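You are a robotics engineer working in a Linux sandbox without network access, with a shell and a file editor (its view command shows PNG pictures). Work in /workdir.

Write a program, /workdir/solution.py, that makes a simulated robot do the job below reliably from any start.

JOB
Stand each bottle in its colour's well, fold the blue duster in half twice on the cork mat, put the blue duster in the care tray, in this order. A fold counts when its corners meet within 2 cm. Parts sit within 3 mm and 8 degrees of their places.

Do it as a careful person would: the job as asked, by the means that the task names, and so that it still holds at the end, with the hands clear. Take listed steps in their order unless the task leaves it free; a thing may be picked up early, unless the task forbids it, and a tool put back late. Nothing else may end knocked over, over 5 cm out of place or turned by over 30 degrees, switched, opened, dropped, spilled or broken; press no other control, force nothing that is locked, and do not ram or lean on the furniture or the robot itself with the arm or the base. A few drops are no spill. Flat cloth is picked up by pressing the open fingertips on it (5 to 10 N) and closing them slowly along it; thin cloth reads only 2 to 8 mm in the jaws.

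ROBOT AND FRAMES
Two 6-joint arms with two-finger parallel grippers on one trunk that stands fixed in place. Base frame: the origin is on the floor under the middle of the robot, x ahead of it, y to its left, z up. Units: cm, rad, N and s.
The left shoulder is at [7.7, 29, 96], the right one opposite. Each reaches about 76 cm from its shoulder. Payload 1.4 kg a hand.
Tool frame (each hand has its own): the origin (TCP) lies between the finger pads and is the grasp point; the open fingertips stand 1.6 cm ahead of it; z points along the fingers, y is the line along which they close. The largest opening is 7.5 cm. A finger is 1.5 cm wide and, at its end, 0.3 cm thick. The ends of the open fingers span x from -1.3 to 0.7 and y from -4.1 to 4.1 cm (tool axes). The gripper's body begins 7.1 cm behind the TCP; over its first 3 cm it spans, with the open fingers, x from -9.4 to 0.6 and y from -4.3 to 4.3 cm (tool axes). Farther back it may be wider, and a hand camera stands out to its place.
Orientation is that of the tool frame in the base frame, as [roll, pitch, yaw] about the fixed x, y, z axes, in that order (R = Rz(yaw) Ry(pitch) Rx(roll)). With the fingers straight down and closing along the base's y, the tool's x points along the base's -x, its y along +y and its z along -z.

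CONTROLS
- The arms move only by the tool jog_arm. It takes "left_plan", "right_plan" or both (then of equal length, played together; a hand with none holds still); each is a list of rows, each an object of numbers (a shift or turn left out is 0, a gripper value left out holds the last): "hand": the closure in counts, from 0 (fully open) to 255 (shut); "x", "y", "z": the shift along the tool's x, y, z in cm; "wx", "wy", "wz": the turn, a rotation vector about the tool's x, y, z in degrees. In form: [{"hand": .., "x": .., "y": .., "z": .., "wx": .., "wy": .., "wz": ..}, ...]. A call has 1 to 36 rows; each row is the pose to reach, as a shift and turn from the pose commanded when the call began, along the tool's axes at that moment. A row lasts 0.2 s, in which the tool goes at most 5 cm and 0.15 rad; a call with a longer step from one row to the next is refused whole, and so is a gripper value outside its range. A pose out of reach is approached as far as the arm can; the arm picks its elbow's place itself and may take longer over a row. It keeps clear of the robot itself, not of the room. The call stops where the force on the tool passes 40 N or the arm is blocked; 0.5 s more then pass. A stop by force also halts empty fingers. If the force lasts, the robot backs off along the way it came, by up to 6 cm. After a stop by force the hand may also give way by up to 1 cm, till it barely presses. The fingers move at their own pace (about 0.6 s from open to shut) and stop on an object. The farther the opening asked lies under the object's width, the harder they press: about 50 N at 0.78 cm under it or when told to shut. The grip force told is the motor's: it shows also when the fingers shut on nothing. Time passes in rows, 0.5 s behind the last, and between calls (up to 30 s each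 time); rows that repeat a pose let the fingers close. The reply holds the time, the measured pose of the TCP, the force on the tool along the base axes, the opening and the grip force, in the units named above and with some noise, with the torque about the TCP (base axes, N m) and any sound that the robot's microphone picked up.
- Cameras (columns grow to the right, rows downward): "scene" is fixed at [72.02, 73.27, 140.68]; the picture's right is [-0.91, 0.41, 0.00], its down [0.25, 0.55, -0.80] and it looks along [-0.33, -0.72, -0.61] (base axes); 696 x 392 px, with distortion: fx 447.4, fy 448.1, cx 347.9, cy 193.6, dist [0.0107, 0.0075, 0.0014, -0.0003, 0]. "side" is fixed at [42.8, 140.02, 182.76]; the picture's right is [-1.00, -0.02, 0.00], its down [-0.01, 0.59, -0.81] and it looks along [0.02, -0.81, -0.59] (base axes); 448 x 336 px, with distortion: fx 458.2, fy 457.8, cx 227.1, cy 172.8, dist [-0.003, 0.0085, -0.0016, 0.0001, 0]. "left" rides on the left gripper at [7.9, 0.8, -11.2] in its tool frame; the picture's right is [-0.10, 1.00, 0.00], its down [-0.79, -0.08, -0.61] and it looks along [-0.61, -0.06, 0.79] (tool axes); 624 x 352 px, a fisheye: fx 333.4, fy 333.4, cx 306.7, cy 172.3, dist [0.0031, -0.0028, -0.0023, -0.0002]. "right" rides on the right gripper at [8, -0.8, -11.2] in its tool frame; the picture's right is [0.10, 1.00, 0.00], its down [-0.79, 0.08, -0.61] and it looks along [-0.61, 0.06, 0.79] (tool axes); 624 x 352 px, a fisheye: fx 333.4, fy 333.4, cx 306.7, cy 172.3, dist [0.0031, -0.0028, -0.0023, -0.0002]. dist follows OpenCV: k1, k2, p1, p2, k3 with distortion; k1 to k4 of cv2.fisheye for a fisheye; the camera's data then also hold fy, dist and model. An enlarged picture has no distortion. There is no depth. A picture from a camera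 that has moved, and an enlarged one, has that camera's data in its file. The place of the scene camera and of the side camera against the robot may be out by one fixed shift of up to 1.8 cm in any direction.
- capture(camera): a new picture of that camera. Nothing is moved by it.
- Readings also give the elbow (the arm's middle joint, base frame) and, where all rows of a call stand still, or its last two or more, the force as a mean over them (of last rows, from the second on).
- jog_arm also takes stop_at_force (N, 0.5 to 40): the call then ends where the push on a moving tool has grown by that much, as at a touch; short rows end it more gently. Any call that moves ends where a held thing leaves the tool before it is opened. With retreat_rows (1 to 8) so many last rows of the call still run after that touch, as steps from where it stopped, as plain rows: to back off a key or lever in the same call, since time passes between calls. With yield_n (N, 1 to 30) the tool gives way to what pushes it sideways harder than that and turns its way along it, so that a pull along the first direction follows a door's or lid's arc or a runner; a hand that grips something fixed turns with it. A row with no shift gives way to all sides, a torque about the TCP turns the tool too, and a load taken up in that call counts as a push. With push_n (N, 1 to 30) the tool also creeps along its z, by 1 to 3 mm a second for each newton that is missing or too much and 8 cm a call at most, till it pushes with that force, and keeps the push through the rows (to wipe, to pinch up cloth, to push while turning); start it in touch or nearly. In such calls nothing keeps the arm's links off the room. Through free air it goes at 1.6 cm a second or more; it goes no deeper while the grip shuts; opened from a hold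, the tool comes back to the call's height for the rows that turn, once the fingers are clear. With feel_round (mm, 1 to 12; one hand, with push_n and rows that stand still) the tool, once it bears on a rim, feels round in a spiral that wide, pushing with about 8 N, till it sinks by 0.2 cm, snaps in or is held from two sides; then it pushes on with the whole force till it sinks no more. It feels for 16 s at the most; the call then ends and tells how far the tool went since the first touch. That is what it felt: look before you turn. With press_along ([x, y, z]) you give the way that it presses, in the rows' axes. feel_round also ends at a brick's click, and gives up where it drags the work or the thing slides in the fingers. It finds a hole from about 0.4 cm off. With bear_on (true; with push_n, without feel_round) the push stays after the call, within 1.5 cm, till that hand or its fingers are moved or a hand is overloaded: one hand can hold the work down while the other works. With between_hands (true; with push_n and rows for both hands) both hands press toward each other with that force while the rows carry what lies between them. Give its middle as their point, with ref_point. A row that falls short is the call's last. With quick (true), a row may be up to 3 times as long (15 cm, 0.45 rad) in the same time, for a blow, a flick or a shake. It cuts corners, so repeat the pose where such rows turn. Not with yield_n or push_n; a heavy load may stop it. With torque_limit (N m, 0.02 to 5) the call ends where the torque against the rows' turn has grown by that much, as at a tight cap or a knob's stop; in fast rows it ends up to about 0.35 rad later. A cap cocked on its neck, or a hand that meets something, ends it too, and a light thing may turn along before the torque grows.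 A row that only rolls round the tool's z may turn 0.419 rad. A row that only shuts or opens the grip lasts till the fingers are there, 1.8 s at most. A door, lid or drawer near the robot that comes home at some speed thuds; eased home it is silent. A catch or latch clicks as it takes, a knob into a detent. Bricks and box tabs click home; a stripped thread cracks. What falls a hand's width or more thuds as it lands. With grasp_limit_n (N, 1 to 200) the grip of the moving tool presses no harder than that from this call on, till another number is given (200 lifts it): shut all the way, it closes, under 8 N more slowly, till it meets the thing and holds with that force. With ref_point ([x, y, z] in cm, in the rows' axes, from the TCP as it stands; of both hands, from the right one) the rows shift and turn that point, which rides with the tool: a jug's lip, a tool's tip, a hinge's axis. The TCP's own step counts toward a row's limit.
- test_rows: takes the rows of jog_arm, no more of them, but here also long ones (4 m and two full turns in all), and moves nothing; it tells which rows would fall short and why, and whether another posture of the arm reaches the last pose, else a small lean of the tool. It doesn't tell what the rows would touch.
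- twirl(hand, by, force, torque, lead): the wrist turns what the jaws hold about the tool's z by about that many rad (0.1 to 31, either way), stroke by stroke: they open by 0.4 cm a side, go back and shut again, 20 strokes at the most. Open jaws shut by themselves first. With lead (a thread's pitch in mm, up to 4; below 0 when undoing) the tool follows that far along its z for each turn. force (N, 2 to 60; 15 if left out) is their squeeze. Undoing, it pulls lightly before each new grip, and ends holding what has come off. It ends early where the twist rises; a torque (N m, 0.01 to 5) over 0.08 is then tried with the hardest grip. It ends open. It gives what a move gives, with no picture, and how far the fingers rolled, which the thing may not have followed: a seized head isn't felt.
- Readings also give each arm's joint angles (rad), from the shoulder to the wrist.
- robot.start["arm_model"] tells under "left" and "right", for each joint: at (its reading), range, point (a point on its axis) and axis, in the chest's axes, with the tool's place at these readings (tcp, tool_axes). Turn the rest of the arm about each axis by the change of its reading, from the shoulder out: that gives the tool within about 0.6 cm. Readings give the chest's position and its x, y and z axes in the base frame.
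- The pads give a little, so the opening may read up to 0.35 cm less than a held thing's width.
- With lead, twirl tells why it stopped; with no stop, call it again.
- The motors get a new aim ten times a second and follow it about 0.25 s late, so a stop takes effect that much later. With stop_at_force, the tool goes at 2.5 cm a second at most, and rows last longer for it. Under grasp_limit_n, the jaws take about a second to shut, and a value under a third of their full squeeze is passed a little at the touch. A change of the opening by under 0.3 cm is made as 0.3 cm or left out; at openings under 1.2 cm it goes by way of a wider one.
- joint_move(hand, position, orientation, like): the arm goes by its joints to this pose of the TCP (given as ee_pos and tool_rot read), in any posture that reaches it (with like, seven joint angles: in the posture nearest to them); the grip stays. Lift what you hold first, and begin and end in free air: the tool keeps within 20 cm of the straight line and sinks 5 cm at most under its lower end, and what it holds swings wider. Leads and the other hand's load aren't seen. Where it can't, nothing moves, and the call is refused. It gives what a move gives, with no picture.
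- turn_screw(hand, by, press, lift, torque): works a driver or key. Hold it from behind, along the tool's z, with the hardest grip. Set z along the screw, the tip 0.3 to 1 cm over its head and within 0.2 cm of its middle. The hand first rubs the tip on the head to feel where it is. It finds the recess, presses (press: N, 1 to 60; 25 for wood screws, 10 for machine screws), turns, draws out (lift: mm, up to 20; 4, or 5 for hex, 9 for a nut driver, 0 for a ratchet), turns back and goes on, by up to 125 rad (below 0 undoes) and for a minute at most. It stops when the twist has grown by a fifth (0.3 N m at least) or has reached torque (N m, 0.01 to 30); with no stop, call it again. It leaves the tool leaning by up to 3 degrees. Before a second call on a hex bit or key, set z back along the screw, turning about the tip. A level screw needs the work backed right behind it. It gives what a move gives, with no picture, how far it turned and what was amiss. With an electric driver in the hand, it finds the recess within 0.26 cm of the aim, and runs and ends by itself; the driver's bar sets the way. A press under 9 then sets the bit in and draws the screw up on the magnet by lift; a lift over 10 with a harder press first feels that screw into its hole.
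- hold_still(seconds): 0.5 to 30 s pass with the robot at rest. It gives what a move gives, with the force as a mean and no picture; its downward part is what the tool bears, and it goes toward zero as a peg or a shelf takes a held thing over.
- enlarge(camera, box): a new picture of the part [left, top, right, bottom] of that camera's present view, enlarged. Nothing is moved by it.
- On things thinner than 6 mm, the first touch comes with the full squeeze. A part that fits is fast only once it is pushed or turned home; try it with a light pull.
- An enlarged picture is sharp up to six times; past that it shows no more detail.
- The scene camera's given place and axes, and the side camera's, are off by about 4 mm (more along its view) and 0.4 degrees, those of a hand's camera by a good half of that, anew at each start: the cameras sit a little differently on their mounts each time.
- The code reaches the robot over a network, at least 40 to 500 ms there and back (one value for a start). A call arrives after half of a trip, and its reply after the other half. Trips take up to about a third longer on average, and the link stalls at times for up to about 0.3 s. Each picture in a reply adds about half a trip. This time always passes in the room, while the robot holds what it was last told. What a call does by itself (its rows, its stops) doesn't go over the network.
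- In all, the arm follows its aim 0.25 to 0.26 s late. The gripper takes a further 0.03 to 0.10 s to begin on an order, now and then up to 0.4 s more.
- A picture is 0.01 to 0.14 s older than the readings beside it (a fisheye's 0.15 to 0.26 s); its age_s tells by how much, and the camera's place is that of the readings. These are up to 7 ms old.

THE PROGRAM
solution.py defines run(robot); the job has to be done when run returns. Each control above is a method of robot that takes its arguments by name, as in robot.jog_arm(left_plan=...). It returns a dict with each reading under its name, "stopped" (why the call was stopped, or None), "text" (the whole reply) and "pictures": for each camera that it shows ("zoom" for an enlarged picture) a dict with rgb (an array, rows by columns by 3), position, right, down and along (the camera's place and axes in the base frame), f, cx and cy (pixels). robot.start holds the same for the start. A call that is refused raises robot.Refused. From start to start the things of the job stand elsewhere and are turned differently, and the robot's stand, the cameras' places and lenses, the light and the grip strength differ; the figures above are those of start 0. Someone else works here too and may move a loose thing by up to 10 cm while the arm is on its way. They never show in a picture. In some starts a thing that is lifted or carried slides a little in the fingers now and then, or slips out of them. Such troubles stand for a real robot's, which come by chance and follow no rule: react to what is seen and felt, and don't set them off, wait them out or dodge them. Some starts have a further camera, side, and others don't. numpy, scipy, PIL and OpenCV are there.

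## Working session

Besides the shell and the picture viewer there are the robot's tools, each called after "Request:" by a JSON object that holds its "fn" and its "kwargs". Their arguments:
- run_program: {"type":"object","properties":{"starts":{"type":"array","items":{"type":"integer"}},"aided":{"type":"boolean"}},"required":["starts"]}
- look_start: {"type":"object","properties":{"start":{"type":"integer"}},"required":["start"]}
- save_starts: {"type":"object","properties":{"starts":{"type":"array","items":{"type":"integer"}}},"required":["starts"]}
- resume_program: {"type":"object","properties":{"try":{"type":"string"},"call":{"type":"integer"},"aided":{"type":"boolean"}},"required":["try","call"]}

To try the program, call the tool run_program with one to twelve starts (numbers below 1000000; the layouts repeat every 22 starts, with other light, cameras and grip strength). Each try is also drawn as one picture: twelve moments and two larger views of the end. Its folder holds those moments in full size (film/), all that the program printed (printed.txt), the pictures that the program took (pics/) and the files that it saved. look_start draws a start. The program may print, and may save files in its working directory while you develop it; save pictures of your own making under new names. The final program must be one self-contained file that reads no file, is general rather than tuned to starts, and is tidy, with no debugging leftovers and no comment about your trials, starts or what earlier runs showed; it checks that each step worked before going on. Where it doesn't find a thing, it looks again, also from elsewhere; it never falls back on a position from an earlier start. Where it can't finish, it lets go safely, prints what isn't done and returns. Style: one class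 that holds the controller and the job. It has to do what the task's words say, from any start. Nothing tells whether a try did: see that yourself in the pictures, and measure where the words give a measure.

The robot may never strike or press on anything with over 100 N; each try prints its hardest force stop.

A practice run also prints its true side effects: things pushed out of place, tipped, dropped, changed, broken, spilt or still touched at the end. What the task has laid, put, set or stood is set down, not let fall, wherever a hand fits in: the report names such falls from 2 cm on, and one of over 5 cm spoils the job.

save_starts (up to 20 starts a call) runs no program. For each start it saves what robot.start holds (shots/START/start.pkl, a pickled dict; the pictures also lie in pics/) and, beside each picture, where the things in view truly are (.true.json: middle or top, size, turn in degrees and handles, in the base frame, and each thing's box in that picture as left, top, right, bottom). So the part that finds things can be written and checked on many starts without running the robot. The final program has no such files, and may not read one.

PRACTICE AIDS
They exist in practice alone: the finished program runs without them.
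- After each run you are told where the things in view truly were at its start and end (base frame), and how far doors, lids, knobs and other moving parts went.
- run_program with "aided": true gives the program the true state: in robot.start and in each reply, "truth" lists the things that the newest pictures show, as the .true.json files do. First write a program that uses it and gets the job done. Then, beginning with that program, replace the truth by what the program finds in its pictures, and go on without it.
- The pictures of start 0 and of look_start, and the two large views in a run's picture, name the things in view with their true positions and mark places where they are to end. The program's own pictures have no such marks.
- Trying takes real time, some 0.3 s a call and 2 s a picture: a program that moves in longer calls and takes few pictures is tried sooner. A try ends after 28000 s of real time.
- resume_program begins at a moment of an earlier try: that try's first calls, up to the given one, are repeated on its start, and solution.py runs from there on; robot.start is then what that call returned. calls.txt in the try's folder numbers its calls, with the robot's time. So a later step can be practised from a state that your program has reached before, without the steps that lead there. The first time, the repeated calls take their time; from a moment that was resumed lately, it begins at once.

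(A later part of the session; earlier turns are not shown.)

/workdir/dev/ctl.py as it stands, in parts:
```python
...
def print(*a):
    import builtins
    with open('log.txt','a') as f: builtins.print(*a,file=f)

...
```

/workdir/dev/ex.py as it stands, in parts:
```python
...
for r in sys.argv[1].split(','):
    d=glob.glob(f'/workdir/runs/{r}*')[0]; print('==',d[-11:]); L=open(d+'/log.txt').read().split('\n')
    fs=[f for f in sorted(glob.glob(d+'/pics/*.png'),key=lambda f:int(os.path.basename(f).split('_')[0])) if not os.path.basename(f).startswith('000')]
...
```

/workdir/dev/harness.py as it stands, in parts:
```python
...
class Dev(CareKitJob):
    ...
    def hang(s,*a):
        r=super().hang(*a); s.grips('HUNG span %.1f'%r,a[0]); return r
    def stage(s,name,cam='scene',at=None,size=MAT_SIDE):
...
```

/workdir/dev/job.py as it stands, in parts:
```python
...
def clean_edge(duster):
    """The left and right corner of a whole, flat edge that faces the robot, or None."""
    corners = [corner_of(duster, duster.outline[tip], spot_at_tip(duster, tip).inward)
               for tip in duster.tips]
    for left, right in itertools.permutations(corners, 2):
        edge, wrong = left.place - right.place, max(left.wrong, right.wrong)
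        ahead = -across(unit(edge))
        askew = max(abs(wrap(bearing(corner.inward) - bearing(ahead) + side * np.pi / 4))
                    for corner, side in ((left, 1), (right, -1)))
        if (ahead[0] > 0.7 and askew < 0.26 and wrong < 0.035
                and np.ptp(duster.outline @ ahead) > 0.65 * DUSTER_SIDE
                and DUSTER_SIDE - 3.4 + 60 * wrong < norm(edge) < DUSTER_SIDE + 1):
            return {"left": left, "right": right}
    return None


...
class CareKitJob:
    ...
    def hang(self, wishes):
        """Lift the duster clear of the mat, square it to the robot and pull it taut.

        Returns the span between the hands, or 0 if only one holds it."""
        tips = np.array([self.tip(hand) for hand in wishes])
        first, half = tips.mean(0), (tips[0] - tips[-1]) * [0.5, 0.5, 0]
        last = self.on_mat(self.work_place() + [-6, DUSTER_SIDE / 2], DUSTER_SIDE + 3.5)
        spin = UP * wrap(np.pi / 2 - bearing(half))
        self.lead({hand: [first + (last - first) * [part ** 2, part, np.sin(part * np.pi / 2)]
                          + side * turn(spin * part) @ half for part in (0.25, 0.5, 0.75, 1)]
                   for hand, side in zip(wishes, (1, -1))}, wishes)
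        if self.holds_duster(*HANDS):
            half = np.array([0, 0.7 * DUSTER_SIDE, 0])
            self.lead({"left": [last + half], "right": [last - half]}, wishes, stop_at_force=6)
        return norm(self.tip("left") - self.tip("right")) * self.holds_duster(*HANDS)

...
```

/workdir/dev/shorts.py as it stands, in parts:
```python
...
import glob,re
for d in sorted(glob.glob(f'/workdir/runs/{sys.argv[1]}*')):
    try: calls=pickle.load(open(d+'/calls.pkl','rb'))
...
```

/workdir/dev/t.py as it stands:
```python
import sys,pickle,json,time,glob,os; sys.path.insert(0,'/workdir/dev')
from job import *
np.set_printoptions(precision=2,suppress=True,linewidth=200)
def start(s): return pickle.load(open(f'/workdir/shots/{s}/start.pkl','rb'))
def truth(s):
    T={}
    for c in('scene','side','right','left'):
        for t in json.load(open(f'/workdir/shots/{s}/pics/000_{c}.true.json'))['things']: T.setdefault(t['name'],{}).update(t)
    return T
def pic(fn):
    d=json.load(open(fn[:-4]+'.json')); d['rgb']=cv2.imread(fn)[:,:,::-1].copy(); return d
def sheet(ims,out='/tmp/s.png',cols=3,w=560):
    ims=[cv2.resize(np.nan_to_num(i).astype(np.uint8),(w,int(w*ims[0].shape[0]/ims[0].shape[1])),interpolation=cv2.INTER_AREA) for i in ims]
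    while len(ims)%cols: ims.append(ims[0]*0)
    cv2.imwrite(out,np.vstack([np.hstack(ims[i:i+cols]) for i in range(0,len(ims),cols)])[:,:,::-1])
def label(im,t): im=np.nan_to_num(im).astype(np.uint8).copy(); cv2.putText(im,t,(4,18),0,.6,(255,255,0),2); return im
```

```bash
cd /workdir/dev; cat > dg.py <<'E'
from t import *
import re
for d in sorted(glob.glob(f'/workdir/runs/{sys.argv[1]}*'),key=lambda d:int(d.split('start')[-1].split('_')[0])):
    out=[]
    for l in open(d+'/log.txt'):
        l=l.strip()
        if l.startswith('BOX'): out.append('\n B'+l.split()[1]+l.split()[2][0]+l.split()[3][0]+' '+re.sub(r'\s+',' ',l[l.rfind('['):]))
        elif l.startswith('VARIANT'): out.append(' '.join(re.findall(r'(?:back|flips|part|dx|bite2|crimp): [\d.]+',l)))
        elif l.startswith('PINCH'): out.append(l.replace('PINCH ','P').replace('left ','l').replace('right ','r').replace('True','+').replace('False','-'))
        elif l.startswith('HUNG'): out.append(re.sub(r' w[\d.]+','',l).replace('HUNG span ','H').replace('left corner','l').replace('right corner','r'))
        elif l.startswith('STAGE') and 'survey' not in l: out.append(l.split()[1])
        elif l.startswith('EXP') and re.match('EXP (survey[123]|tray)',l): out.append(re.sub(r'\s+',' ',l[l.find(' d '):]))
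        elif l.startswith(('BOTTLES','END')): out.append(l)
        elif 'STOP' in l and 'stop_at_force' not in l: out.append('STOP'+l.split()[0]+l[l.find('STOP')+4:][:40])
        elif 'SHORT' in l: out.append('short'+l.split()[0])
    print('==',d.split('/')[-1],' '.join(out))
E
python3 dg.py 082 | cut -c1-150
```

```text
== 082_start44 back: 0 flips: 0 part: 0.50 dx: 0.80 bite2: 3.00 crimp: 0 
 B0NN [ 9.4 17.82] 0.76 short#135 P+ rw0.18 P+ lw0.4 short#144 H37.1 l1 d2.0 r3 d2.5 
 B0lN [13.96 29.16] 0.83 P+ rw0.2 H23.9 l1 d1.8 r0 d0.6 
 B0rN [24.72 27.69] 0.88 P+ lw0.18 H24.7 l3 d0.6 r0 d0.6 
 B0lN [25.81 23.84] 0.95 P+ rw0.13 H27.2 l3 d0.8 r2 d0.5 
 B0rN [27.13 29.62] 0.97 
 B0N0 [29.19 29.42] 0.96 P+ lw0.2 rw0.22 pinched1 hung1 
 B1N1 [14.43 30. ] 1.01  d [ 0.9 1.3 27.6 27.9 28.2 28.5] 3D [ 1.3 28.5] P+ lw0.88 pinched2 placed2 
 B2NN [15.1 22.6] 0.84  d [ 0.9 1.2 2. 18.5 19.2 19.4] 3D [ 1.3 19.5] P+ rw0.22 P+ lw0.22 H27.8 l3 d9.6 r1 d2.2 
 B0lN [21.93 26.08] 0.84 P+ rw0.18 H28.9 l3 d9.7 r2 d1.0 
 B0rN [12.62 24.92] 0.72 P+ lw0.29 H21.8 l1 d2.5 r2 d1.0 
 B0lN [29.14 29.08] 0.92 
 B0NN [29.3 29.1] 0.95 P+ rw0.22 P+ lw0.2 H24.4 l0 d1.2 r3 d1.6 
 B0lN [26.37 28.45] 0.96 
 B0NN [26.12 29.28] 0.97 P+ rw0.22 P+ lw0.29 H25.2 l1 d0.3 r2 d2.2
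== 082_start45 back: 1 flips: 0 part: 0.50 dx: 0.80 bite2: 3.00 crimp: 1 
 B0NN [10.83 19.13] 0.83 P+ rw0.2 P+ lw0.33 H36.7 l1 d3.5 r3 d1.2 
 B0lN [18.06 33.64] 0.68 P+ rw0.15 H23.4 l1 d3.6 r2 d0.7 
 B0rN [23.76 23.88] 0.93 P+ lw0.23 H26.7 l3 d0.7 r2 d0.7 
 B0l0 [29.26 29.2 ] 0.97 
 B0N0 [29.49 29.35] 1.00 P+ lw0.2 rw0.23 pinched1 hung1 
 B1N1 [14.32 29.74] 1.00  d [ 0.6 1.4 27.6 28.2 28.8 29.4] 3D [ 1.7 29.4] P+ lw0.25 pinched2 placed2 
 B2N2 [14.6 14.8] 0.99  d [0.4 1.5 1.6 1.8 3.1 3.3] 3D [1.6 3.3] P- lw0.0 
 B3N2 [14.74 14.46] 0.99  d [0.3 0.8 2.3 2.5 2.7 2.9] 3D [1.1 2.9] P+ rw0.28 pinched3 in3 
 Btray[- [16.96 17.18] 1.00 tray  d [1.4 1.6 2.2 2.4 3. 3.4] 3D [1.7 3.5] END ok 510.70 1475.30
== 082_start46 back: 1 flips: 1 part: 0.50 dx: 0.80 bite2: 3.00 crimp: 0 
 B0NN [ 9.39 21.37] 0.84 P+ rw0.2 P+ lw0.27 H30.6 l1 d2.0 r3 d5.2 
 B0lN [22.04 24.13] 0.75 P- rw0.05 P+ rw0.15 H19.0 l1 d2.0 r2 d1.1 
 B0rN [24.28 29.21] 0.99 
 B0NN [25.98 29.26] 0.98 P+ lw0.17 rw0.17 H26.8 l0 d2.0 r3 d1.0 drawn 
 B0N0 [28.6 29.2] 0.97 P+ lw0.2 rw0.2 pinched1 hung1 
 B1N1 [14.58 29.99] 1.00  d [ 1.3 2.1 27. 28.3 28.7 30. ] 3D [ 2.2 30. ] P+ lw0.27 pinched2 placed2 
 B2N2 [14.58 15.2 ] 0.99  d [0.6 1.2 1.2 1.5 1.7 2.4] 3D [1.9 3.3] 
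 B3N2 [15.21 15.53] 0.98  d [1.2 1.2 1.3 1.3 1.5 1.9] 3D [1.3 2.2] P+ rw0.24 pinched3 in3 
 Btray[- [17.18 18.36] 0.96 tray  d [0.9 1. 1.2 1.6 2.1 2.5] 3D [1. 2.7] END ok 488.60 1435.59
== 082_start47 back: 0 flips: 0 part: 0.65 dx: 0.50 bite2: 3.00 crimp: 1 
 B0NN [16.85 14.22] 0.80 P+ rw0.2 P+ lw0.51 H31.3 l1 d0.7 r3 d0.4 
 B0lN [23.33 20.36] 0.72 P+ rw0.12 H20.4 l1 d0.6 r2 d0.4 
 B0rN [22.96 21.5 ] 0.93 P+ lw0.27 H25.9 l3 d1.2 r2 d0.3 
 B0lN [29.11 29.09] 0.94 
 B0N0 [29.11 29.36] 0.98 P+ lw0.2 rw0.27 pinched1 hung1 
 B1N1 [14.23 29.63] 1.00  d [ 1.9 2.1 26.7 27.8 28.2 29.3] 3D [ 2.2 29.3] short#254 short#256 P+ lw0.2 pinched2 placed2 STOP#262 stopped in row 5 (lef
 B2NN [14.14 22.32] 0.93  d [ 1.9 2.4 2.6 17.1 18.2 19.4] 3D [ 2.6 19.4] P+ rw0.31 P+ lw0.35 H27.1 l3 d8.7 r1 d2.6 
 B0lN [14.33 24.86] 0.76 P+ rw0.2 H28.2 l3 d8.4 r2 d2.0 
 B0rN [12.5 27.94] 0.77 P+ lw0.43 H19.2 l1 d2.4 r2 d2.1 
 B0lN [23.13 21.86] 0.97 P+ rw0.08 H41.0 l1 d2.5 r1 d39.2 
 B0rN [21.41 20.69] 0.80 P+ lw0.43 H41.7 l3 d4.2 r3 d39.6 
 B0lN [25.37 15.08] 0.70 H0.0 l3 d4.1 
 B0lN [14.68 14.66] 0.91 P+ rw0.23 H30.5 l3 d4.2 r1 d0.7 
 B0rN [25.73 23.19] 0.79 P+ lw0.16 H25.3 l2 d1.1 r1 d0.6
== 082_start48 back: 1 flips: 0 part: 0.65 dx: 0.50 bite2: 3.00 crimp: 0 
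 B0NN [ 8.41 19.87] 0.91 P+ lw0.14 H0.0 l1 d6.2 
 B0lN [26.62 9.06] 0.84 P+ rw0.2 H26.2 l1 d7.5 r2 d2.2 
 B0rN [18.08 28.16] 0.89 P+ lw0.17 H29.5 l0 d1.5 r2 d2.1 
 B0lN [19.99 22.28] 0.74 P+ rw0.17 H23.2 l0 d1.4 r1 d1.6 
 B0rN [28.94 25.38] 0.95 
 B0NN [29.19 25.17] 0.96 P+ rw0.2 P+ lw0.28 H26.1 l3 d0.7 r2 d1.6 
 B0lN [26.51 28.92] 0.95 
 B0NN [25.9 29.56] 0.99 P- lw0.2 rw0.0 
 B0NN [25.73 29.54] 0.98 P+ rw0.28 P+ lw0.2 H24.9 l0 d0.3 r1 d1.6 
 B0lN [26.49 29.31] 0.96 
 B0NN [26.45 29.44] 1.00 P+ lw0.28 rw0.14 H27.8 l3 d1.0 r2 d1.1 drawn 
 B0NN [27.96 29.42] 0.98 P+ rw0.22 P+ lw0.22 H26.5 l3 d1.1 r2 d1.4 
 B0lN [24.93 29.49] 0.97 
 B0NN [25.01 29.71] 1.00 P+ lw0.17 rw0.22 H26.7 l0 d0.2 r1 d1.9 drawn
== 082_start49 back: 1 flips: 1 part: 0.65 dx: 0.50 bite2: 3.00 crimp: 1 
 B0NN [ 7.97 19.2 ] 0.90 P+ rw0.36 short#112 P- lw4.2 H0.0 r3 d7.5 
 B0rN [23.77 11.68] 0.86 P+ lw0.3 H30.8 l1 d0.9 r3 d8.1 
 B0lN [20.59 27.66] 0.85 short#150 short#152 short#153 P- rw4.18 short#158 short#160 P+ rw0.18 H23.8 l1 d0.9 r0 d2.1 
 B0r0 [29.21 29.03] 0.97 
 B0N0 [29.34 29.14] 1.00 P+ lw0.18 rw0.24 H27.1 l2 d0.2 r3 d1.0 drawn 
 B0NN [27.1 29.79] 1.00 P+ rw0.18 P+ lw0.2 H26.4 l2 d1.5 r3 d2.0 
 B0lN [24.67 29.41] 0.98 
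 B0NN [25.06 29.74] 0.98 P+ lw0.22 rw0.18 H25.7 l1 d0.8 r0 d0.2 drawn 
 B0NN [27.93 29.54] 0.99 P+ rw0.22 P+ lw0.8 H26.0 l1 d0.9 r0 d1.7 
 B0lN [24.67 29.6 ] 0.99 
 B0NN [25.05 29.65] 1.00 P+ rw0.28 P+ lw0.24 H25.6 l2 d1.3 r3 d0.4 
 B0lN [24.6 29.2] 0.98 
 B0NN [24.8 29. ] 0.99 P+ rw0.26 P+ lw0.32 H25.2 l1 d0.5 r0 d0.5 
 B0lN [24.68 29.37] 0.96
== 082_start50 back: 0 flips: 0 part: 0.50 dx: 0.80 bite2: 2.20 crimp: 0 
 B0NN [ 8.44 19.63] 0.88 P+ rw0.36 P+ lw0.27 H26.5 l1 d2.2 r3 d4.8 
 B0lN [10.89 19.23] 0.94 P+ rw0.13 H20.8 l1 d2.4 r0 d0.7 
 B0rN [21.88 20.85] 0.94 P+ lw0.18 H25.9 l3 d0.4 r0 d0.6 
 B0lN [29.07 28.37] 0.96 
 B0N0 [29.2 28.62] 0.99 P+ lw0.21 rw0.22 pinched1 hung1 
 B1N1 [14.2 29.2] 1.00  d [ 2.9 2.9 24.7 26.8 27.3 29.4] 3D [ 3.1 29.4] P+ lw0.28 pinched2 placed2 
 B2N2 [14.8 15. ] 0.99  d [1.5 1.6 1.7 2.2 2.8 3.1] 3D [2.2 3.5] 
 B3N2 [15.3 14.53] 0.99  d [0.8 1.8 2.2 2.3 2.6 2.6] 3D [1.9 2.8] P+ rw0.21 pinched3 in3 
 Btray[- [17.71 18.08] 0.96 tray  d [1.5 2.1 2.3 2.4 3. 3.6] 3D [2.3 3.9] END ok 412.10 1275.03
== 082_start51 back: 1 flips: 0 part: 0.50 dx: 0.80 bite2: 2.20 crimp: 1 
 B0NN [10.54 21.17] 0.81 P+ rw0.18 P+ lw0.3 H34.9 l1 d0.9 r3 d0.5 
 B0lN [25.54 25.09] 0.78 P+ rw0.16 H23.3 l1 d0.8 r2 d1.3 
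 B0rN [23.07 29.09] 0.95 
 B0NN [23.33 28.91] 0.94 P+ lw0.18 rw0.28 H27.0 l0 d0.4 r3 d1.0 drawn 
 B0N0 [28.88 29.55] 0.96 P+ lw0.25 rw0.23 pinched1 hung1 
 B1N1 [14.23 30. ] 1.00  d [ 1.5 2. 26.3 27.7 27.9 29.3] 3D [ 2. 29.3] P+ lw0.18 pinched2 placed2 
 B2NN [14.23 21.5 ] 0.90  d [ 1.2 1.3 1.8 18.9 19.6 20.7] 3D [ 1.9 20.7] P- rw4.16 P+ lw0.35 H0.0 l1 d9.6 
 B0lN [22.95 12.29] 0.88 P+ rw0.3 H26.6 l0 d10.0 r3 d1.8 
 B0rN [13.4 27.6] 0.92 P+ lw0.16 H23.8 l0 d0.8 r3 d1.8 
 B0lN [18.35 27.2 ] 0.79 P+ rw0.3 H21.6 l0 d0.8 r1 d1.7 
 B0rN [24.66 24.29] 0.96 P+ lw0.18 H24.6 l2 d0.3 r1 d1.7 
 B0lN [24.05 29.15] 0.95 
 B0NN [24.05 29.02] 0.98 P+ rw0.16 P+ lw0.18 H24.7 l3 d2.9 r0 d1.2 
 B0lN [24.81 29.2 ] 0.96
== 082_start52 back: 1 flips: 1 part: 0.50 dx: 0.80 bite2: 2.20 crimp: 0 
 B0NN [ 8.44 21.75] 0.87 P+ rw0.22 P+ lw0.36 H26.1 l1 d6.0 r3 d3.6 
 B0lN [15.03 24.73] 0.83 P+ rw0.15 H16.4 l1 d6.5 r0 d0.4 
 B0rN [23.24 19.55] 0.92 P+ lw0.16 H25.6 l3 d0.7 r0 d0.5 
 B0lN [28.8 29.2] 0.92 
 B0N0 [29.08 29.45] 1.00 STOP#204 stopped in row 3 (left hand): the held  P- lw0.0 rw0.28 
 B0N0 [29.2 29.4] 1.00 STOP#220 stopped in row 15 (right hand): the hel P+ lw0.21 rw0.22 pinched1 hung1 
 B1N1 [14.4 29.8] 1.01  d [ 1.6 1.6 26.9 27. 28.5 28.6] 3D [ 1.9 28.6] P+ lw0.18 pinched2 placed2 
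 B2NN [14.8 17.8] 0.97  d [0.8 1.6 1.6 6. 6.3 7.7] 3D [1.8 7.7] P+ rw0.32 short#272 P+ lw0.24 H11.7 l3 d8.7 r3 d15.0 
 B0lN [15.43 11.69] 0.75 P+ rw0.72 H20.0 l3 d7.3 r0 d2.7 
 B0rN [12.69 25.04] 0.87 P+ lw0.16 H14.8 l2 d0.2 r0 d3.2 
 B0lN [16.8 13.28] 0.85 P+ rw0.23 H21.0 l2 d0.3 r3 d1.9 
 B0rN [27.61 23.22] 0.87 P+ lw0.25 H38.7 l1 d1.4 r3 d2.0 
 B0lN [15.38 28.91] 0.78 P+ rw0.18 H25.6 l1 d1.5 r0 d0.1 
 B0r0 [29. 29.4] 0.96
== 082_start54 back: 0 flips: 0 part: 0.65 dx: 0.50 bite2: 2.20 crimp: 1 
 B0NN [ 7.62 19.55] 0.81 P+ rw0.84 P+ lw0.34 H29.2 l1 d1.0 r3 d6.7 
 B0lN [15.65 23.75] 0.70 P+ rw0.19 H16.5 l1 d0.9 r0 d1.8 
 B0rN [18.08 22.52] 0.71 P+ lw0.19 H22.3 l3 d1.3 r0 d1.6 
 B0lN [25.58 26.82] 0.94 
 B0NN [26.12 27.63] 0.94 P+ lw0.19 rw0.23 H25.8 l2 d0.4 r1 d1.4 drawn 
 B0NN [25.1 29.18] 0.99 P+ rw0.19 P+ lw0.23 H21.9 l3 d0.4 r0 d2.4 
 B0lN [28.02 30.23] 0.93 
 B0N0 [29.32 29.4 ] 0.98 P+ lw0.23 rw0.23 pinched1 hung1 
 B1N1 [14.4 29.6] 0.99  d [ 1.4 2.2 26.5 26.6 28.4 28.5] 3D [ 2.4 28.5] short#262 short#264 P- lw0.0 
 B1N1 [14.43 29.46] 0.99  d [ 1.3 2.2 26.1 27. 28. 28.9] 3D [ 2.4 28.9] short#276 short#278 P- lw0.0 
 B1N1 [14.47 29.5 ] 0.99  d [ 1.9 2.2 25.8 27.4 27.7 29.3] 3D [ 2.4 29.3] short#290 short#292 P- lw0.0 
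 B1N1 [14.65 29.43] 0.98  d [ 2.2 2.6 24.7 26.5 27. 28.9] 3D [ 2.6 28.9] short#304 short#306 P+ lw0.15 pinched2 placed2 STOP#312 stopped in row 6 (lef
 B2N2 [14.8 15.4] 1.00  d [ 0.9 2.2 3.2 11.6 12.4 14.5] 3D [ 2.4 14.5] P+ lw0.23 crimping 
 B3N2 [14.8 15.6] 0.97  d [ 1.3 2.1 3.4 10.9 12. 13.7] 3D [ 2.1 13.7] P+ rw0.57 pinched3 in3 
 Btray[- [17.72 18.44] 0.94 tray  d [ 1.1 2.2 3.3 11.7 12.5 14.3] 3D [ 2.2 14.3] END ok 575.80 1755.77
== 082_start59 back: 1 flips: 0 part: 0.65 dx: 0.50 bite2: 2.20 crimp: 0 
 B0NN [ 8.36 21.26] 0.88 P+ rw0.27 P+ lw0.2 H30.4 l1 d5.1 r3 d3.7 
 B0lN [23.94 21.82] 0.71 P+ rw0.17 H25.6 l1 d5.9 r0 d1.6 
 B0rN [22.61 27.56] 0.85 P+ lw0.24 H26.8 l3 d0.3 r0 d1.6 
 B0l0 [29.38 29.04] 0.98 
 B0N0 [29.42 29.33] 1.00 P+ lw0.2 rw0.22 pinched1 hung1 
 B1N1 [14.6 29.6] 1.00  d [ 0.7 1.5 28.1 28.3 29.3 29.5] 3D [ 1.8 29.5] P+ lw0.2 pinched2 placed2 
 B2NN [15.03 23.13] 0.86  d [ 1.5 1.5 1.7 20.9 22.2 22.3] 3D [ 1.6 22.3] P+ rw0.34 P+ lw0.28 H13.5 l3 d9.4 r0 d17.2 
 B0lN [12.07 24.84] 0.90 P+ rw0.29 H27.6 l2 d7.5 r1 d1.2 
 B0rN [23.71 28.97] 0.74 P+ lw0.2 H22.8 l0 d0.7 r1 d1.1 
 B0lN [28.74 25.14] 0.95 
 B0NN [28.86 25.32] 0.99 P+ rw0.29 P+ lw0.2 H20.7 l3 d1.2 r2 d3.2 
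 B0lN [26.32 29.16] 0.97 
 B0NN [26.49 29.37] 1.00 P+ lw0.2 rw0.18 H26.3 l0 d0.5 r1 d0.6 drawn 
 B0NN [27.81 29.26] 0.96 P+ rw0.27 P+ lw0.2 H25.1 l0 d2.4 r1 d1.4
== 082_start65 back: 1 flips: 1 part: 0.65 dx: 0.50 bite2: 2.20 crimp: 1 
 B0NN [11.4 21.4] 0.89 P+ rw0.22 P+ lw0.22 H30.0 l1 d4.2 r3 d5.2 
 B0lN [24. 22.17] 0.66 P+ rw0.19 H19.7 l1 d4.0 r0 d0.3 
 B0rN [15.58 27.76] 0.72 P+ lw0.22 H23.4 l3 d0.8 r0 d0.1 
 B0lN [26.64 17.67] 0.73 P+ rw0.8 H39.6 l3 d0.8 r1 d1.6 
 B0rN [16.48 32.38] 0.70 P+ lw0.13 H25.9 l0 d0.5 r1 d2.1 
 B0lN [26.53 29.18] 1.00 
 B0NN [26.66 29.3 ] 1.01 P+ lw0.22 rw0.19 H25.5 l3 d1.2 r2 d0.7 drawn 
 B0NN [27.6 29.6] 0.97 P+ rw0.19 P+ lw0.19 H26.1 l3 d2.1 r2 d0.4 
 B0lN [25.89 29.71] 0.97 
 B0NN [25.97 29.61] 0.98 P+ lw0.16 rw0.19 H27.3 l0 d0.3 r1 d0.6 drawn 
 B0N0 [28.52 29.53] 1.00 P+ lw0.22 rw0.22 pinched1 hung1 
 B1N1 [14.69 29.46] 0.99  d [ 0.6 4.6 27.3 27.8 28.5 29. ] 3D [ 4.6 29. ] P+ lw0.16 pinched2 placed2 
 B2NN [14.6 21. ] 0.91  d [ 0.8 3.7 4.4 14.2 18. 18.6] 3D [ 3.8 18.7] P+ rw0.26 P+ lw0.22 H25.9 l3 d10.9 r1 d3.6 
 B0lN [20.6 26.62] 0.77 P+ rw0.16 H29.1 l0 d6.4 r2 d0.5
```

```bash
cd /workdir; ls; ls src dev; wc -l src/*.py dev/*.py; ls runs | tail -30
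```

```text
dev
pics
queue.txt
runs
shots
solution.py
src
start0
dev:
__pycache__
armchk.py
armfit.npy
armfit.pkl
armfit.py
armfit2.py
armfit3.py
b.py
build.sh
callpics.py
chk.py
cp.py
ctl.py
dg.py
drift.py
e1.py
e2.py
e3.py
e4.py
edges.py
elbow.py
ex.py
exp.py
fc.py
feet.py
geo2.py
harness.py
job.py
kin.py
kit.py
maps.py
mock.py
multi.py
pics.py
ps.py
replay.py
shorts.py
sum.py
t.py
tools.py
top.py
tray.py
why.py

src:
00_head.py
10_geom.py
20_outline.py
30_ctl.py
40_bottles.py
50_duster.py
60_fold.py
    89 src/00_head.py
   383 src/10_geom.py
   112 src/20_outline.py
   402 src/30_ctl.py
   355 src/40_bottles.py
   186 src/50_duster.py
   218 src/60_fold.py
    19 dev/armchk.py
    19 dev/armfit.py
    27 dev/armfit2.py
    27 dev/armfit3.py
    18 dev/b.py
    21 dev/callpics.py
    13 dev/chk.py
     7 dev/cp.py
   114 dev/ctl.py
    16 dev/dg.py
    20 dev/drift.py
    64 dev/e1.py
    90 dev/e2.py
    55 dev/e3.py
    28 dev/e4.py
    35 dev/edges.py
    17 dev/elbow.py
    14 dev/ex.py
    14 dev/exp.py
    10 dev/fc.py
    18 dev/feet.py
    15 dev/geo2.py
   102 dev/harness.py
  1745 dev/job.py
    52 dev/kin.py
    11 dev/kit.py
    20 dev/maps.py
    47 dev/mock.py
     8 dev/multi.py
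     6 dev/pics.py
     6 dev/ps.py
    23 dev/replay.py
    17 dev/shorts.py
    11 dev/sum.py
    16 dev/t.py
    21 dev/tools.py
    19 dev/top.py
    13 dev/tray.py
     7 dev/why.py
  4530 total
064_start11
065_start11
066_start11
067_start11
068_start11
069_start11
070_start11
071_start11
072_start11
073_start11
074_start16
075_start11
076_start11
077_start11
078_start11
079_start11
080_start11
081_start11
082_start44
082_start45
082_start46
082_start47
082_start48
082_start49
082_start50
082_start51
082_start52
082_start54
082_start59
082_start65
```

```bash
cd /workdir; cat src/60_fold.py
```

```text
    # ------------------------------------------------------------ opening and folding the duster

    def work_place(self):
        """Where the open duster's near right corner belongs: on the mat, with all in reach."""
        corner = rectangle(self.mat, self.mat_yaw, MAT_SIDE - 2.6)[0]
        return np.array([max(corner[0], self.arms["right"].base[0] + 28), corner[1]])

    def hang(self, wishes):
        """Lift the duster clear of the mat, square it to the robot and pull it taut.

        Returns the span between the hands, or 0 if only one holds it."""
        tips = np.array([self.tip(hand) for hand in wishes])
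        first, half = tips.mean(0), (tips[0] - tips[-1]) * [0.5, 0.5, 0]
        last = self.on_mat(self.work_place() + [-6, DUSTER_SIDE / 2], DUSTER_SIDE + 3.5)
        spin = UP * wrap(np.pi / 2 - bearing(half))
        self.lead({hand: [first + (last - first) * [part ** 2, part, np.sin(part * np.pi / 2)]
                          + side * turn(spin * part) @ half for part in (0.25, 0.5, 0.75, 1)]
                   for hand, side in zip(wishes, (1, -1))}, wishes)
        if self.holds_duster(*HANDS):
            half = np.array([0, 0.7 * DUSTER_SIDE, 0])
            self.lead({"left": [last + half], "right": [last - half]}, wishes, stop_at_force=6)
        return norm(self.tip("left") - self.tip("right")) * self.holds_duster(*HANDS)

    def draw_out(self, wishes):
        """Hang the duster up and draw it out over the mat, away from the robot, as far as what
        hangs under the hands is long. Returns the starts of the hands' lanes."""
        span = self.hang(wishes) - 0.7
        if idle := [hand for hand in HANDS if not self.holds_duster(hand)]:
            self.travel({hand: self.lookout(hand, 0.1) for hand in idle}, FULL_OPENING)
        right = self.work_place() + [0, 9 if idle else np.clip((DUSTER_SIDE - span) / 2, -2, 5)]
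        lanes = {"left": right + [0, 6 if idle else max(span, 18)], "right": right}
        lanes = {hand: lanes[hand] for hand in HANDS if hand not in idle}
        path = DRAW_BY_CORNER if idle else DRAW_BY_DIAGONAL if span > DUSTER_SIDE else DRAW_BY_EDGE
        self.sweep(lanes, AHEAD, path, wishes, 3.5)
        self.duster_place = self.work_place() + DUSTER_SIDE / 2
        return lanes

    def take_tip(self, hand, duster, cost, holding):
        """Pinch the best tip of the outline that the hand can reach. Tells whether there was one."""
        for tip in tips_by(duster, cost)[:3]:
            spots = {hand: spot_at_tip(duster, tip)}
            apart = all(norm(spots[hand].anchor - self.tip(other)[:2]) > 8 for other in holding)
            if stances := apart and self.pinch_stances(spots, holding):
                self.planned(duster, spots)
                self.pinch(spots, stances, duster, 1.5)
                return True
        return False

    def spread(self, duster, keeper):
        """Hang the duster up by two tips and draw it out. Returns the hand that still holds it.

        What hangs lowest and then trails is a corner. The free hand takes that, and the other
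        lets go in its turn, till the two hold the ends of one edge."""
        if keeper:
            hand, held = HANDS[keeper == "left"], self.tip(keeper)
            order = keeper, hand
            for again in (False, True):
                duster = self.survey_duster(keeper) if again else duster
                if (not self.take_tip(hand, duster, lambda p: p[:, 0] + 0.15 * abs(p[:, 1] - held[1]), [keeper])
                        or self.holds_duster(hand)):
                    break
        else:
            order = "right", "left"
            for hand, side in zip(order, (1, -1)):
                self.take_tip(hand, duster, lambda p: 0.5 * p[:, 0] + side * p[:, 1],
                              list(filter(self.holds_duster, HANDS)))
        holders = list(filter(self.holds_duster, HANDS))
        if not holders:
            return None
        spin = wrap(np.pi / 2 - bearing(self.tip("left") - self.tip("right"))) * (len(holders) - 1)
        if len(holders) == 1:
            other = HANDS[holders == ["left"]]
            self.travel({other: self.lookout(other, 0.1)}, FULL_OPENING)
        self.draw_out({hand: upright(np.clip(self.stance(hand)[2] + spin, -1.2, 1.2)) for hand in holders})
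        holders = list(filter(self.holds_duster, order))
        self.let_go(holders[:-1])
        return holders[-1] if holders else None

    def lay_flat(self, duster, corners):
        """Hang the duster by the two corners of a clean edge and draw it out."""
        spots = {hand: scoop(corner.place, corner.inward, facing=bearing(corner.inward) + SIDES[hand] * np.pi / 2)
                 for hand, corner in corners.items()}
        if not self.try_pinch(spots, duster):
            return
        wishes = {hand: upright(side * 1.05) for hand, side in SIDES.items()}
        if self.v["back"]:
            span = self.hang(wishes) - 0.7
            if span > 20:
                right = self.work_place() + [0, (DUSTER_SIDE - span) / 2]
                lanes = {"left": right + [0, span], "right": right}
                leaning = {hand: wish + [0.7, 0, 0] for hand, wish in wishes.items()}
                self.sweep(lanes, AHEAD, [(28, 32)], leaning, 3.5)
                self.sweep(lanes, AHEAD, [(27, 27), (22, 20), (11, 10), (5, 4.5), (1.5, 2.5)], leaning, 3.5)
                self.stage("drawn")
                self.release(dict.fromkeys(HANDS, -2 * AHEAD), 3.0)
                self.duster_place = self.work_place() + DUSTER_SIDE / 2
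                return
        self.draw_out(wishes)
        self.stage("drawn")

    def fold_in_half(self, duster, box):
        """Pinch the flat duster at both ends of its middle line and lift that, so that the halves
        hang side by side; then lay them down toward the robot. Tells whether it came to that."""
        if not self.try_pinch({hand: ridge(box.at(0.5, 0.5 + side * 0.43), bearing(-side * box.left))
                               for hand, side in SIDES.items()}, duster):
            return False
        self.stage("pinched1")
        span = norm(self.tip("left") - self.tip("right"))
        right = self.work_place() + [0, (DUSTER_SIDE - span) / 2]
        lanes = {"left": right + [0, span], "right": right}
        wishes = {hand: upright(-side * np.pi / 2) for hand, side in SIDES.items()}
        self.sweep(lanes, AHEAD, [(16, 9), (17, 17.5)], {hand: wish + [0.2, 0, 0] for hand, wish in wishes.items()}, 3)
        self.stage("hung1")
        self.sweep(lanes, AHEAD, [(15, 14), (10, 8), (5, 4), (1, 2.5)],
                   {hand: wish + [0.5, 0, 0] for hand, wish in wishes.items()}, 3)
        held = self.holds_duster(*HANDS)
        self.release(dict.fromkeys(HANDS, -1.5 * AHEAD), 3.0)
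        self.duster_place = self.work_place() + [HALF_SIDE / 2, DUSTER_SIDE / 2]
        return held

    def fold_strip(self, duster, box):
        """Take the halved duster by its right end and turn that over onto the left end, like a
        page. Tells whether it came to that."""
        facing, part = bearing(box.ahead), self.v["part"]
        if not self.try_pinch({"left": scoop(box.at(part, 0), box.left, self.v["bite2"], 4.5, facing, step=0.3, lead=1.2)}, duster, 1.5):
            return False
        self.stage("pinched2")
        lane = {"left": box.at(part, 1) + self.v["dx"] * box.ahead}
        for lean, path in ((0.2, [(21.5, 8), (17, 13)]), (0.9, [(12.5, 10.5), (8, 7.5), (self.v["short"], 4)])):
            self.sweep(lane, -box.left, path, {"left": np.r_[-lean * box.left, facing]})
        self.stage("placed2")
        held = self.holds_duster("left")
        self.release({"left": 4.5 * box.left}, 2.0)
        self.duster_place = box.at(0.5, 0.75)
        return held

    def smooth(self, hand, box, floor):
        """Stroke the folded duster toward its corners with the shut fingers. That draws the slack
        out of the outer layer, till the whole follows."""
        corner, way = box.at(1, 1), unit(box.ahead + box.left)
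        wishes = {hand: upright(bearing(way))}
        tips = [at_height(corner - back * way, floor + height) for back, height in self.v["stroke"]]
        stances = self.stances_for([{hand: tip} for tip in tips[1:-1]], wishes)[0]
        self.travel({hand: self.tip_pose(tips[0], stances[hand])}, 0)
        self.move({hand: [self.tip_pose(tips[1], stances[hand])]}, 2.0)
        self.move({hand: [self.tip_pose(tip, stances[hand]) for tip in tips[2:-1]]}, 1.0)
        self.note("EXP stroke tip", self.tip(hand) - tips[-2], np.degrees(stances[hand]))
        self.lead({hand: tips[-1:]}, stances, 2.0)

    def crimp(self, hand, duster, box):
        way = unit(box.ahead + box.left)
        if self.try_pinch({hand: scoop(box.at(1, 1), -way, 3.0, 4.5, bearing(way) - np.pi / 2, step=0.3)}, duster, 0.0):
            self.stage("crimping")
            self.release({hand: 1.5 * way})

    def stow(self, duster, box):
        """Take the folded duster by its last crease and draw it over the rim into the tray.

        Tells whether it came to that."""
        spot = scoop(box.at(self.v["part3"], 0), box.left, self.v["bite3"], 3.6, bearing(box.ahead), step=0.3)
        if not self.try_pinch({"right": spot}, duster, 1.5):
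            return False
        self.stage("pinched3")
        self.sweep({"right": self.tip("right")[:2]}, -box.left, [(3, 3), (9, 6)], {"right": self.stance("right")})
        self.find_tray([self.look(name) for name in self.fixed])
        ahead = direction(self.tray.yaw)
        way = -across(ahead)
        self.sweep({"right": self.tray.bed + (self.v["x3"] + (self.v["part3"] - 0.5) * HALF_SIDE) * ahead}, way,
                   [(-12, 6), (-7.5, 5), (-4, 3.5), (self.v["end3"], 2.4)], {"right": np.r_[-0.5 * way, self.tray.yaw]})
        held = self.holds_duster("right")
        self.duster_place = self.tray.bed
        self.stage("in3")
        self.release({"right": self.v["wipe3"] * way}, 3.0)
        return held

    def look_into_tray(self):
        self.travel({"right": self.reachable("right", at_height(self.tray.bed - [8, 0], self.bench + 22), 0.0)}, FULL_OPENING)
        return self.look_at_duster(["right"])

    def fold_and_stow_duster(self):
        folds, keeper, flips = 0, None, self.v["flips"]
        for _ in range(self.rounds):
            if not keeper:
                self.let_go(HANDS)
            duster = self.survey_duster(keeper)
            box = box_of(duster)
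            shown = folds_shown(box)
            self.note("BOX", folds, keeper, shown, box.at(0, 0) - self.mat[:2], np.degrees(bearing(box.ahead)), box.size, box.filled)
            self.stage("survey%d" % folds, at=duster.middle, size=32)
            if self.v.get("lax") and folds and (abs(box.size - [HALF_SIDE, [DUSTER_SIDE, HALF_SIDE][folds > 1]]) < 3).all():
                shown = min(folds, 2)
            if keeper and duster.area > 0.7 * DUSTER_SIDE ** 2:
                keeper = None
            elif folds == shown == 2:
                self.save()
                self.crimp("left", duster, box) if self.v["crimp"] else self.smooth("left", box, self.mat[2])
                folds = 3
            elif folds == 3 and shown == 2:
                self.save()
                if self.stow(duster, box):
                    box = box_of(self.look_into_tray())
                    self.note("BOX tray", box.at(0.5, 0.5) - self.tray.bed, np.degrees(bearing(box.ahead)), box.size, box.filled)
                    self.stage("tray", at=self.tray.bed, size=26)
                    self.save()
                    return
            elif folds and shown == 1:
                self.save()
                folds = 1 + self.fold_strip(duster, box)
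            elif shown == 0 and not (flips and clean_edge(duster)):
                self.save()
                folds = int(self.fold_in_half(duster, box))
            elif not keeper and (corners := clean_edge(duster)):
                self.save()
                self.lay_flat(duster, corners)
                folds, flips = 0, 0
            else:
                folds, keeper = 0, self.spread(duster, keeper)
        raise Unfinished("the duster could not be folded and put in the tray")
```

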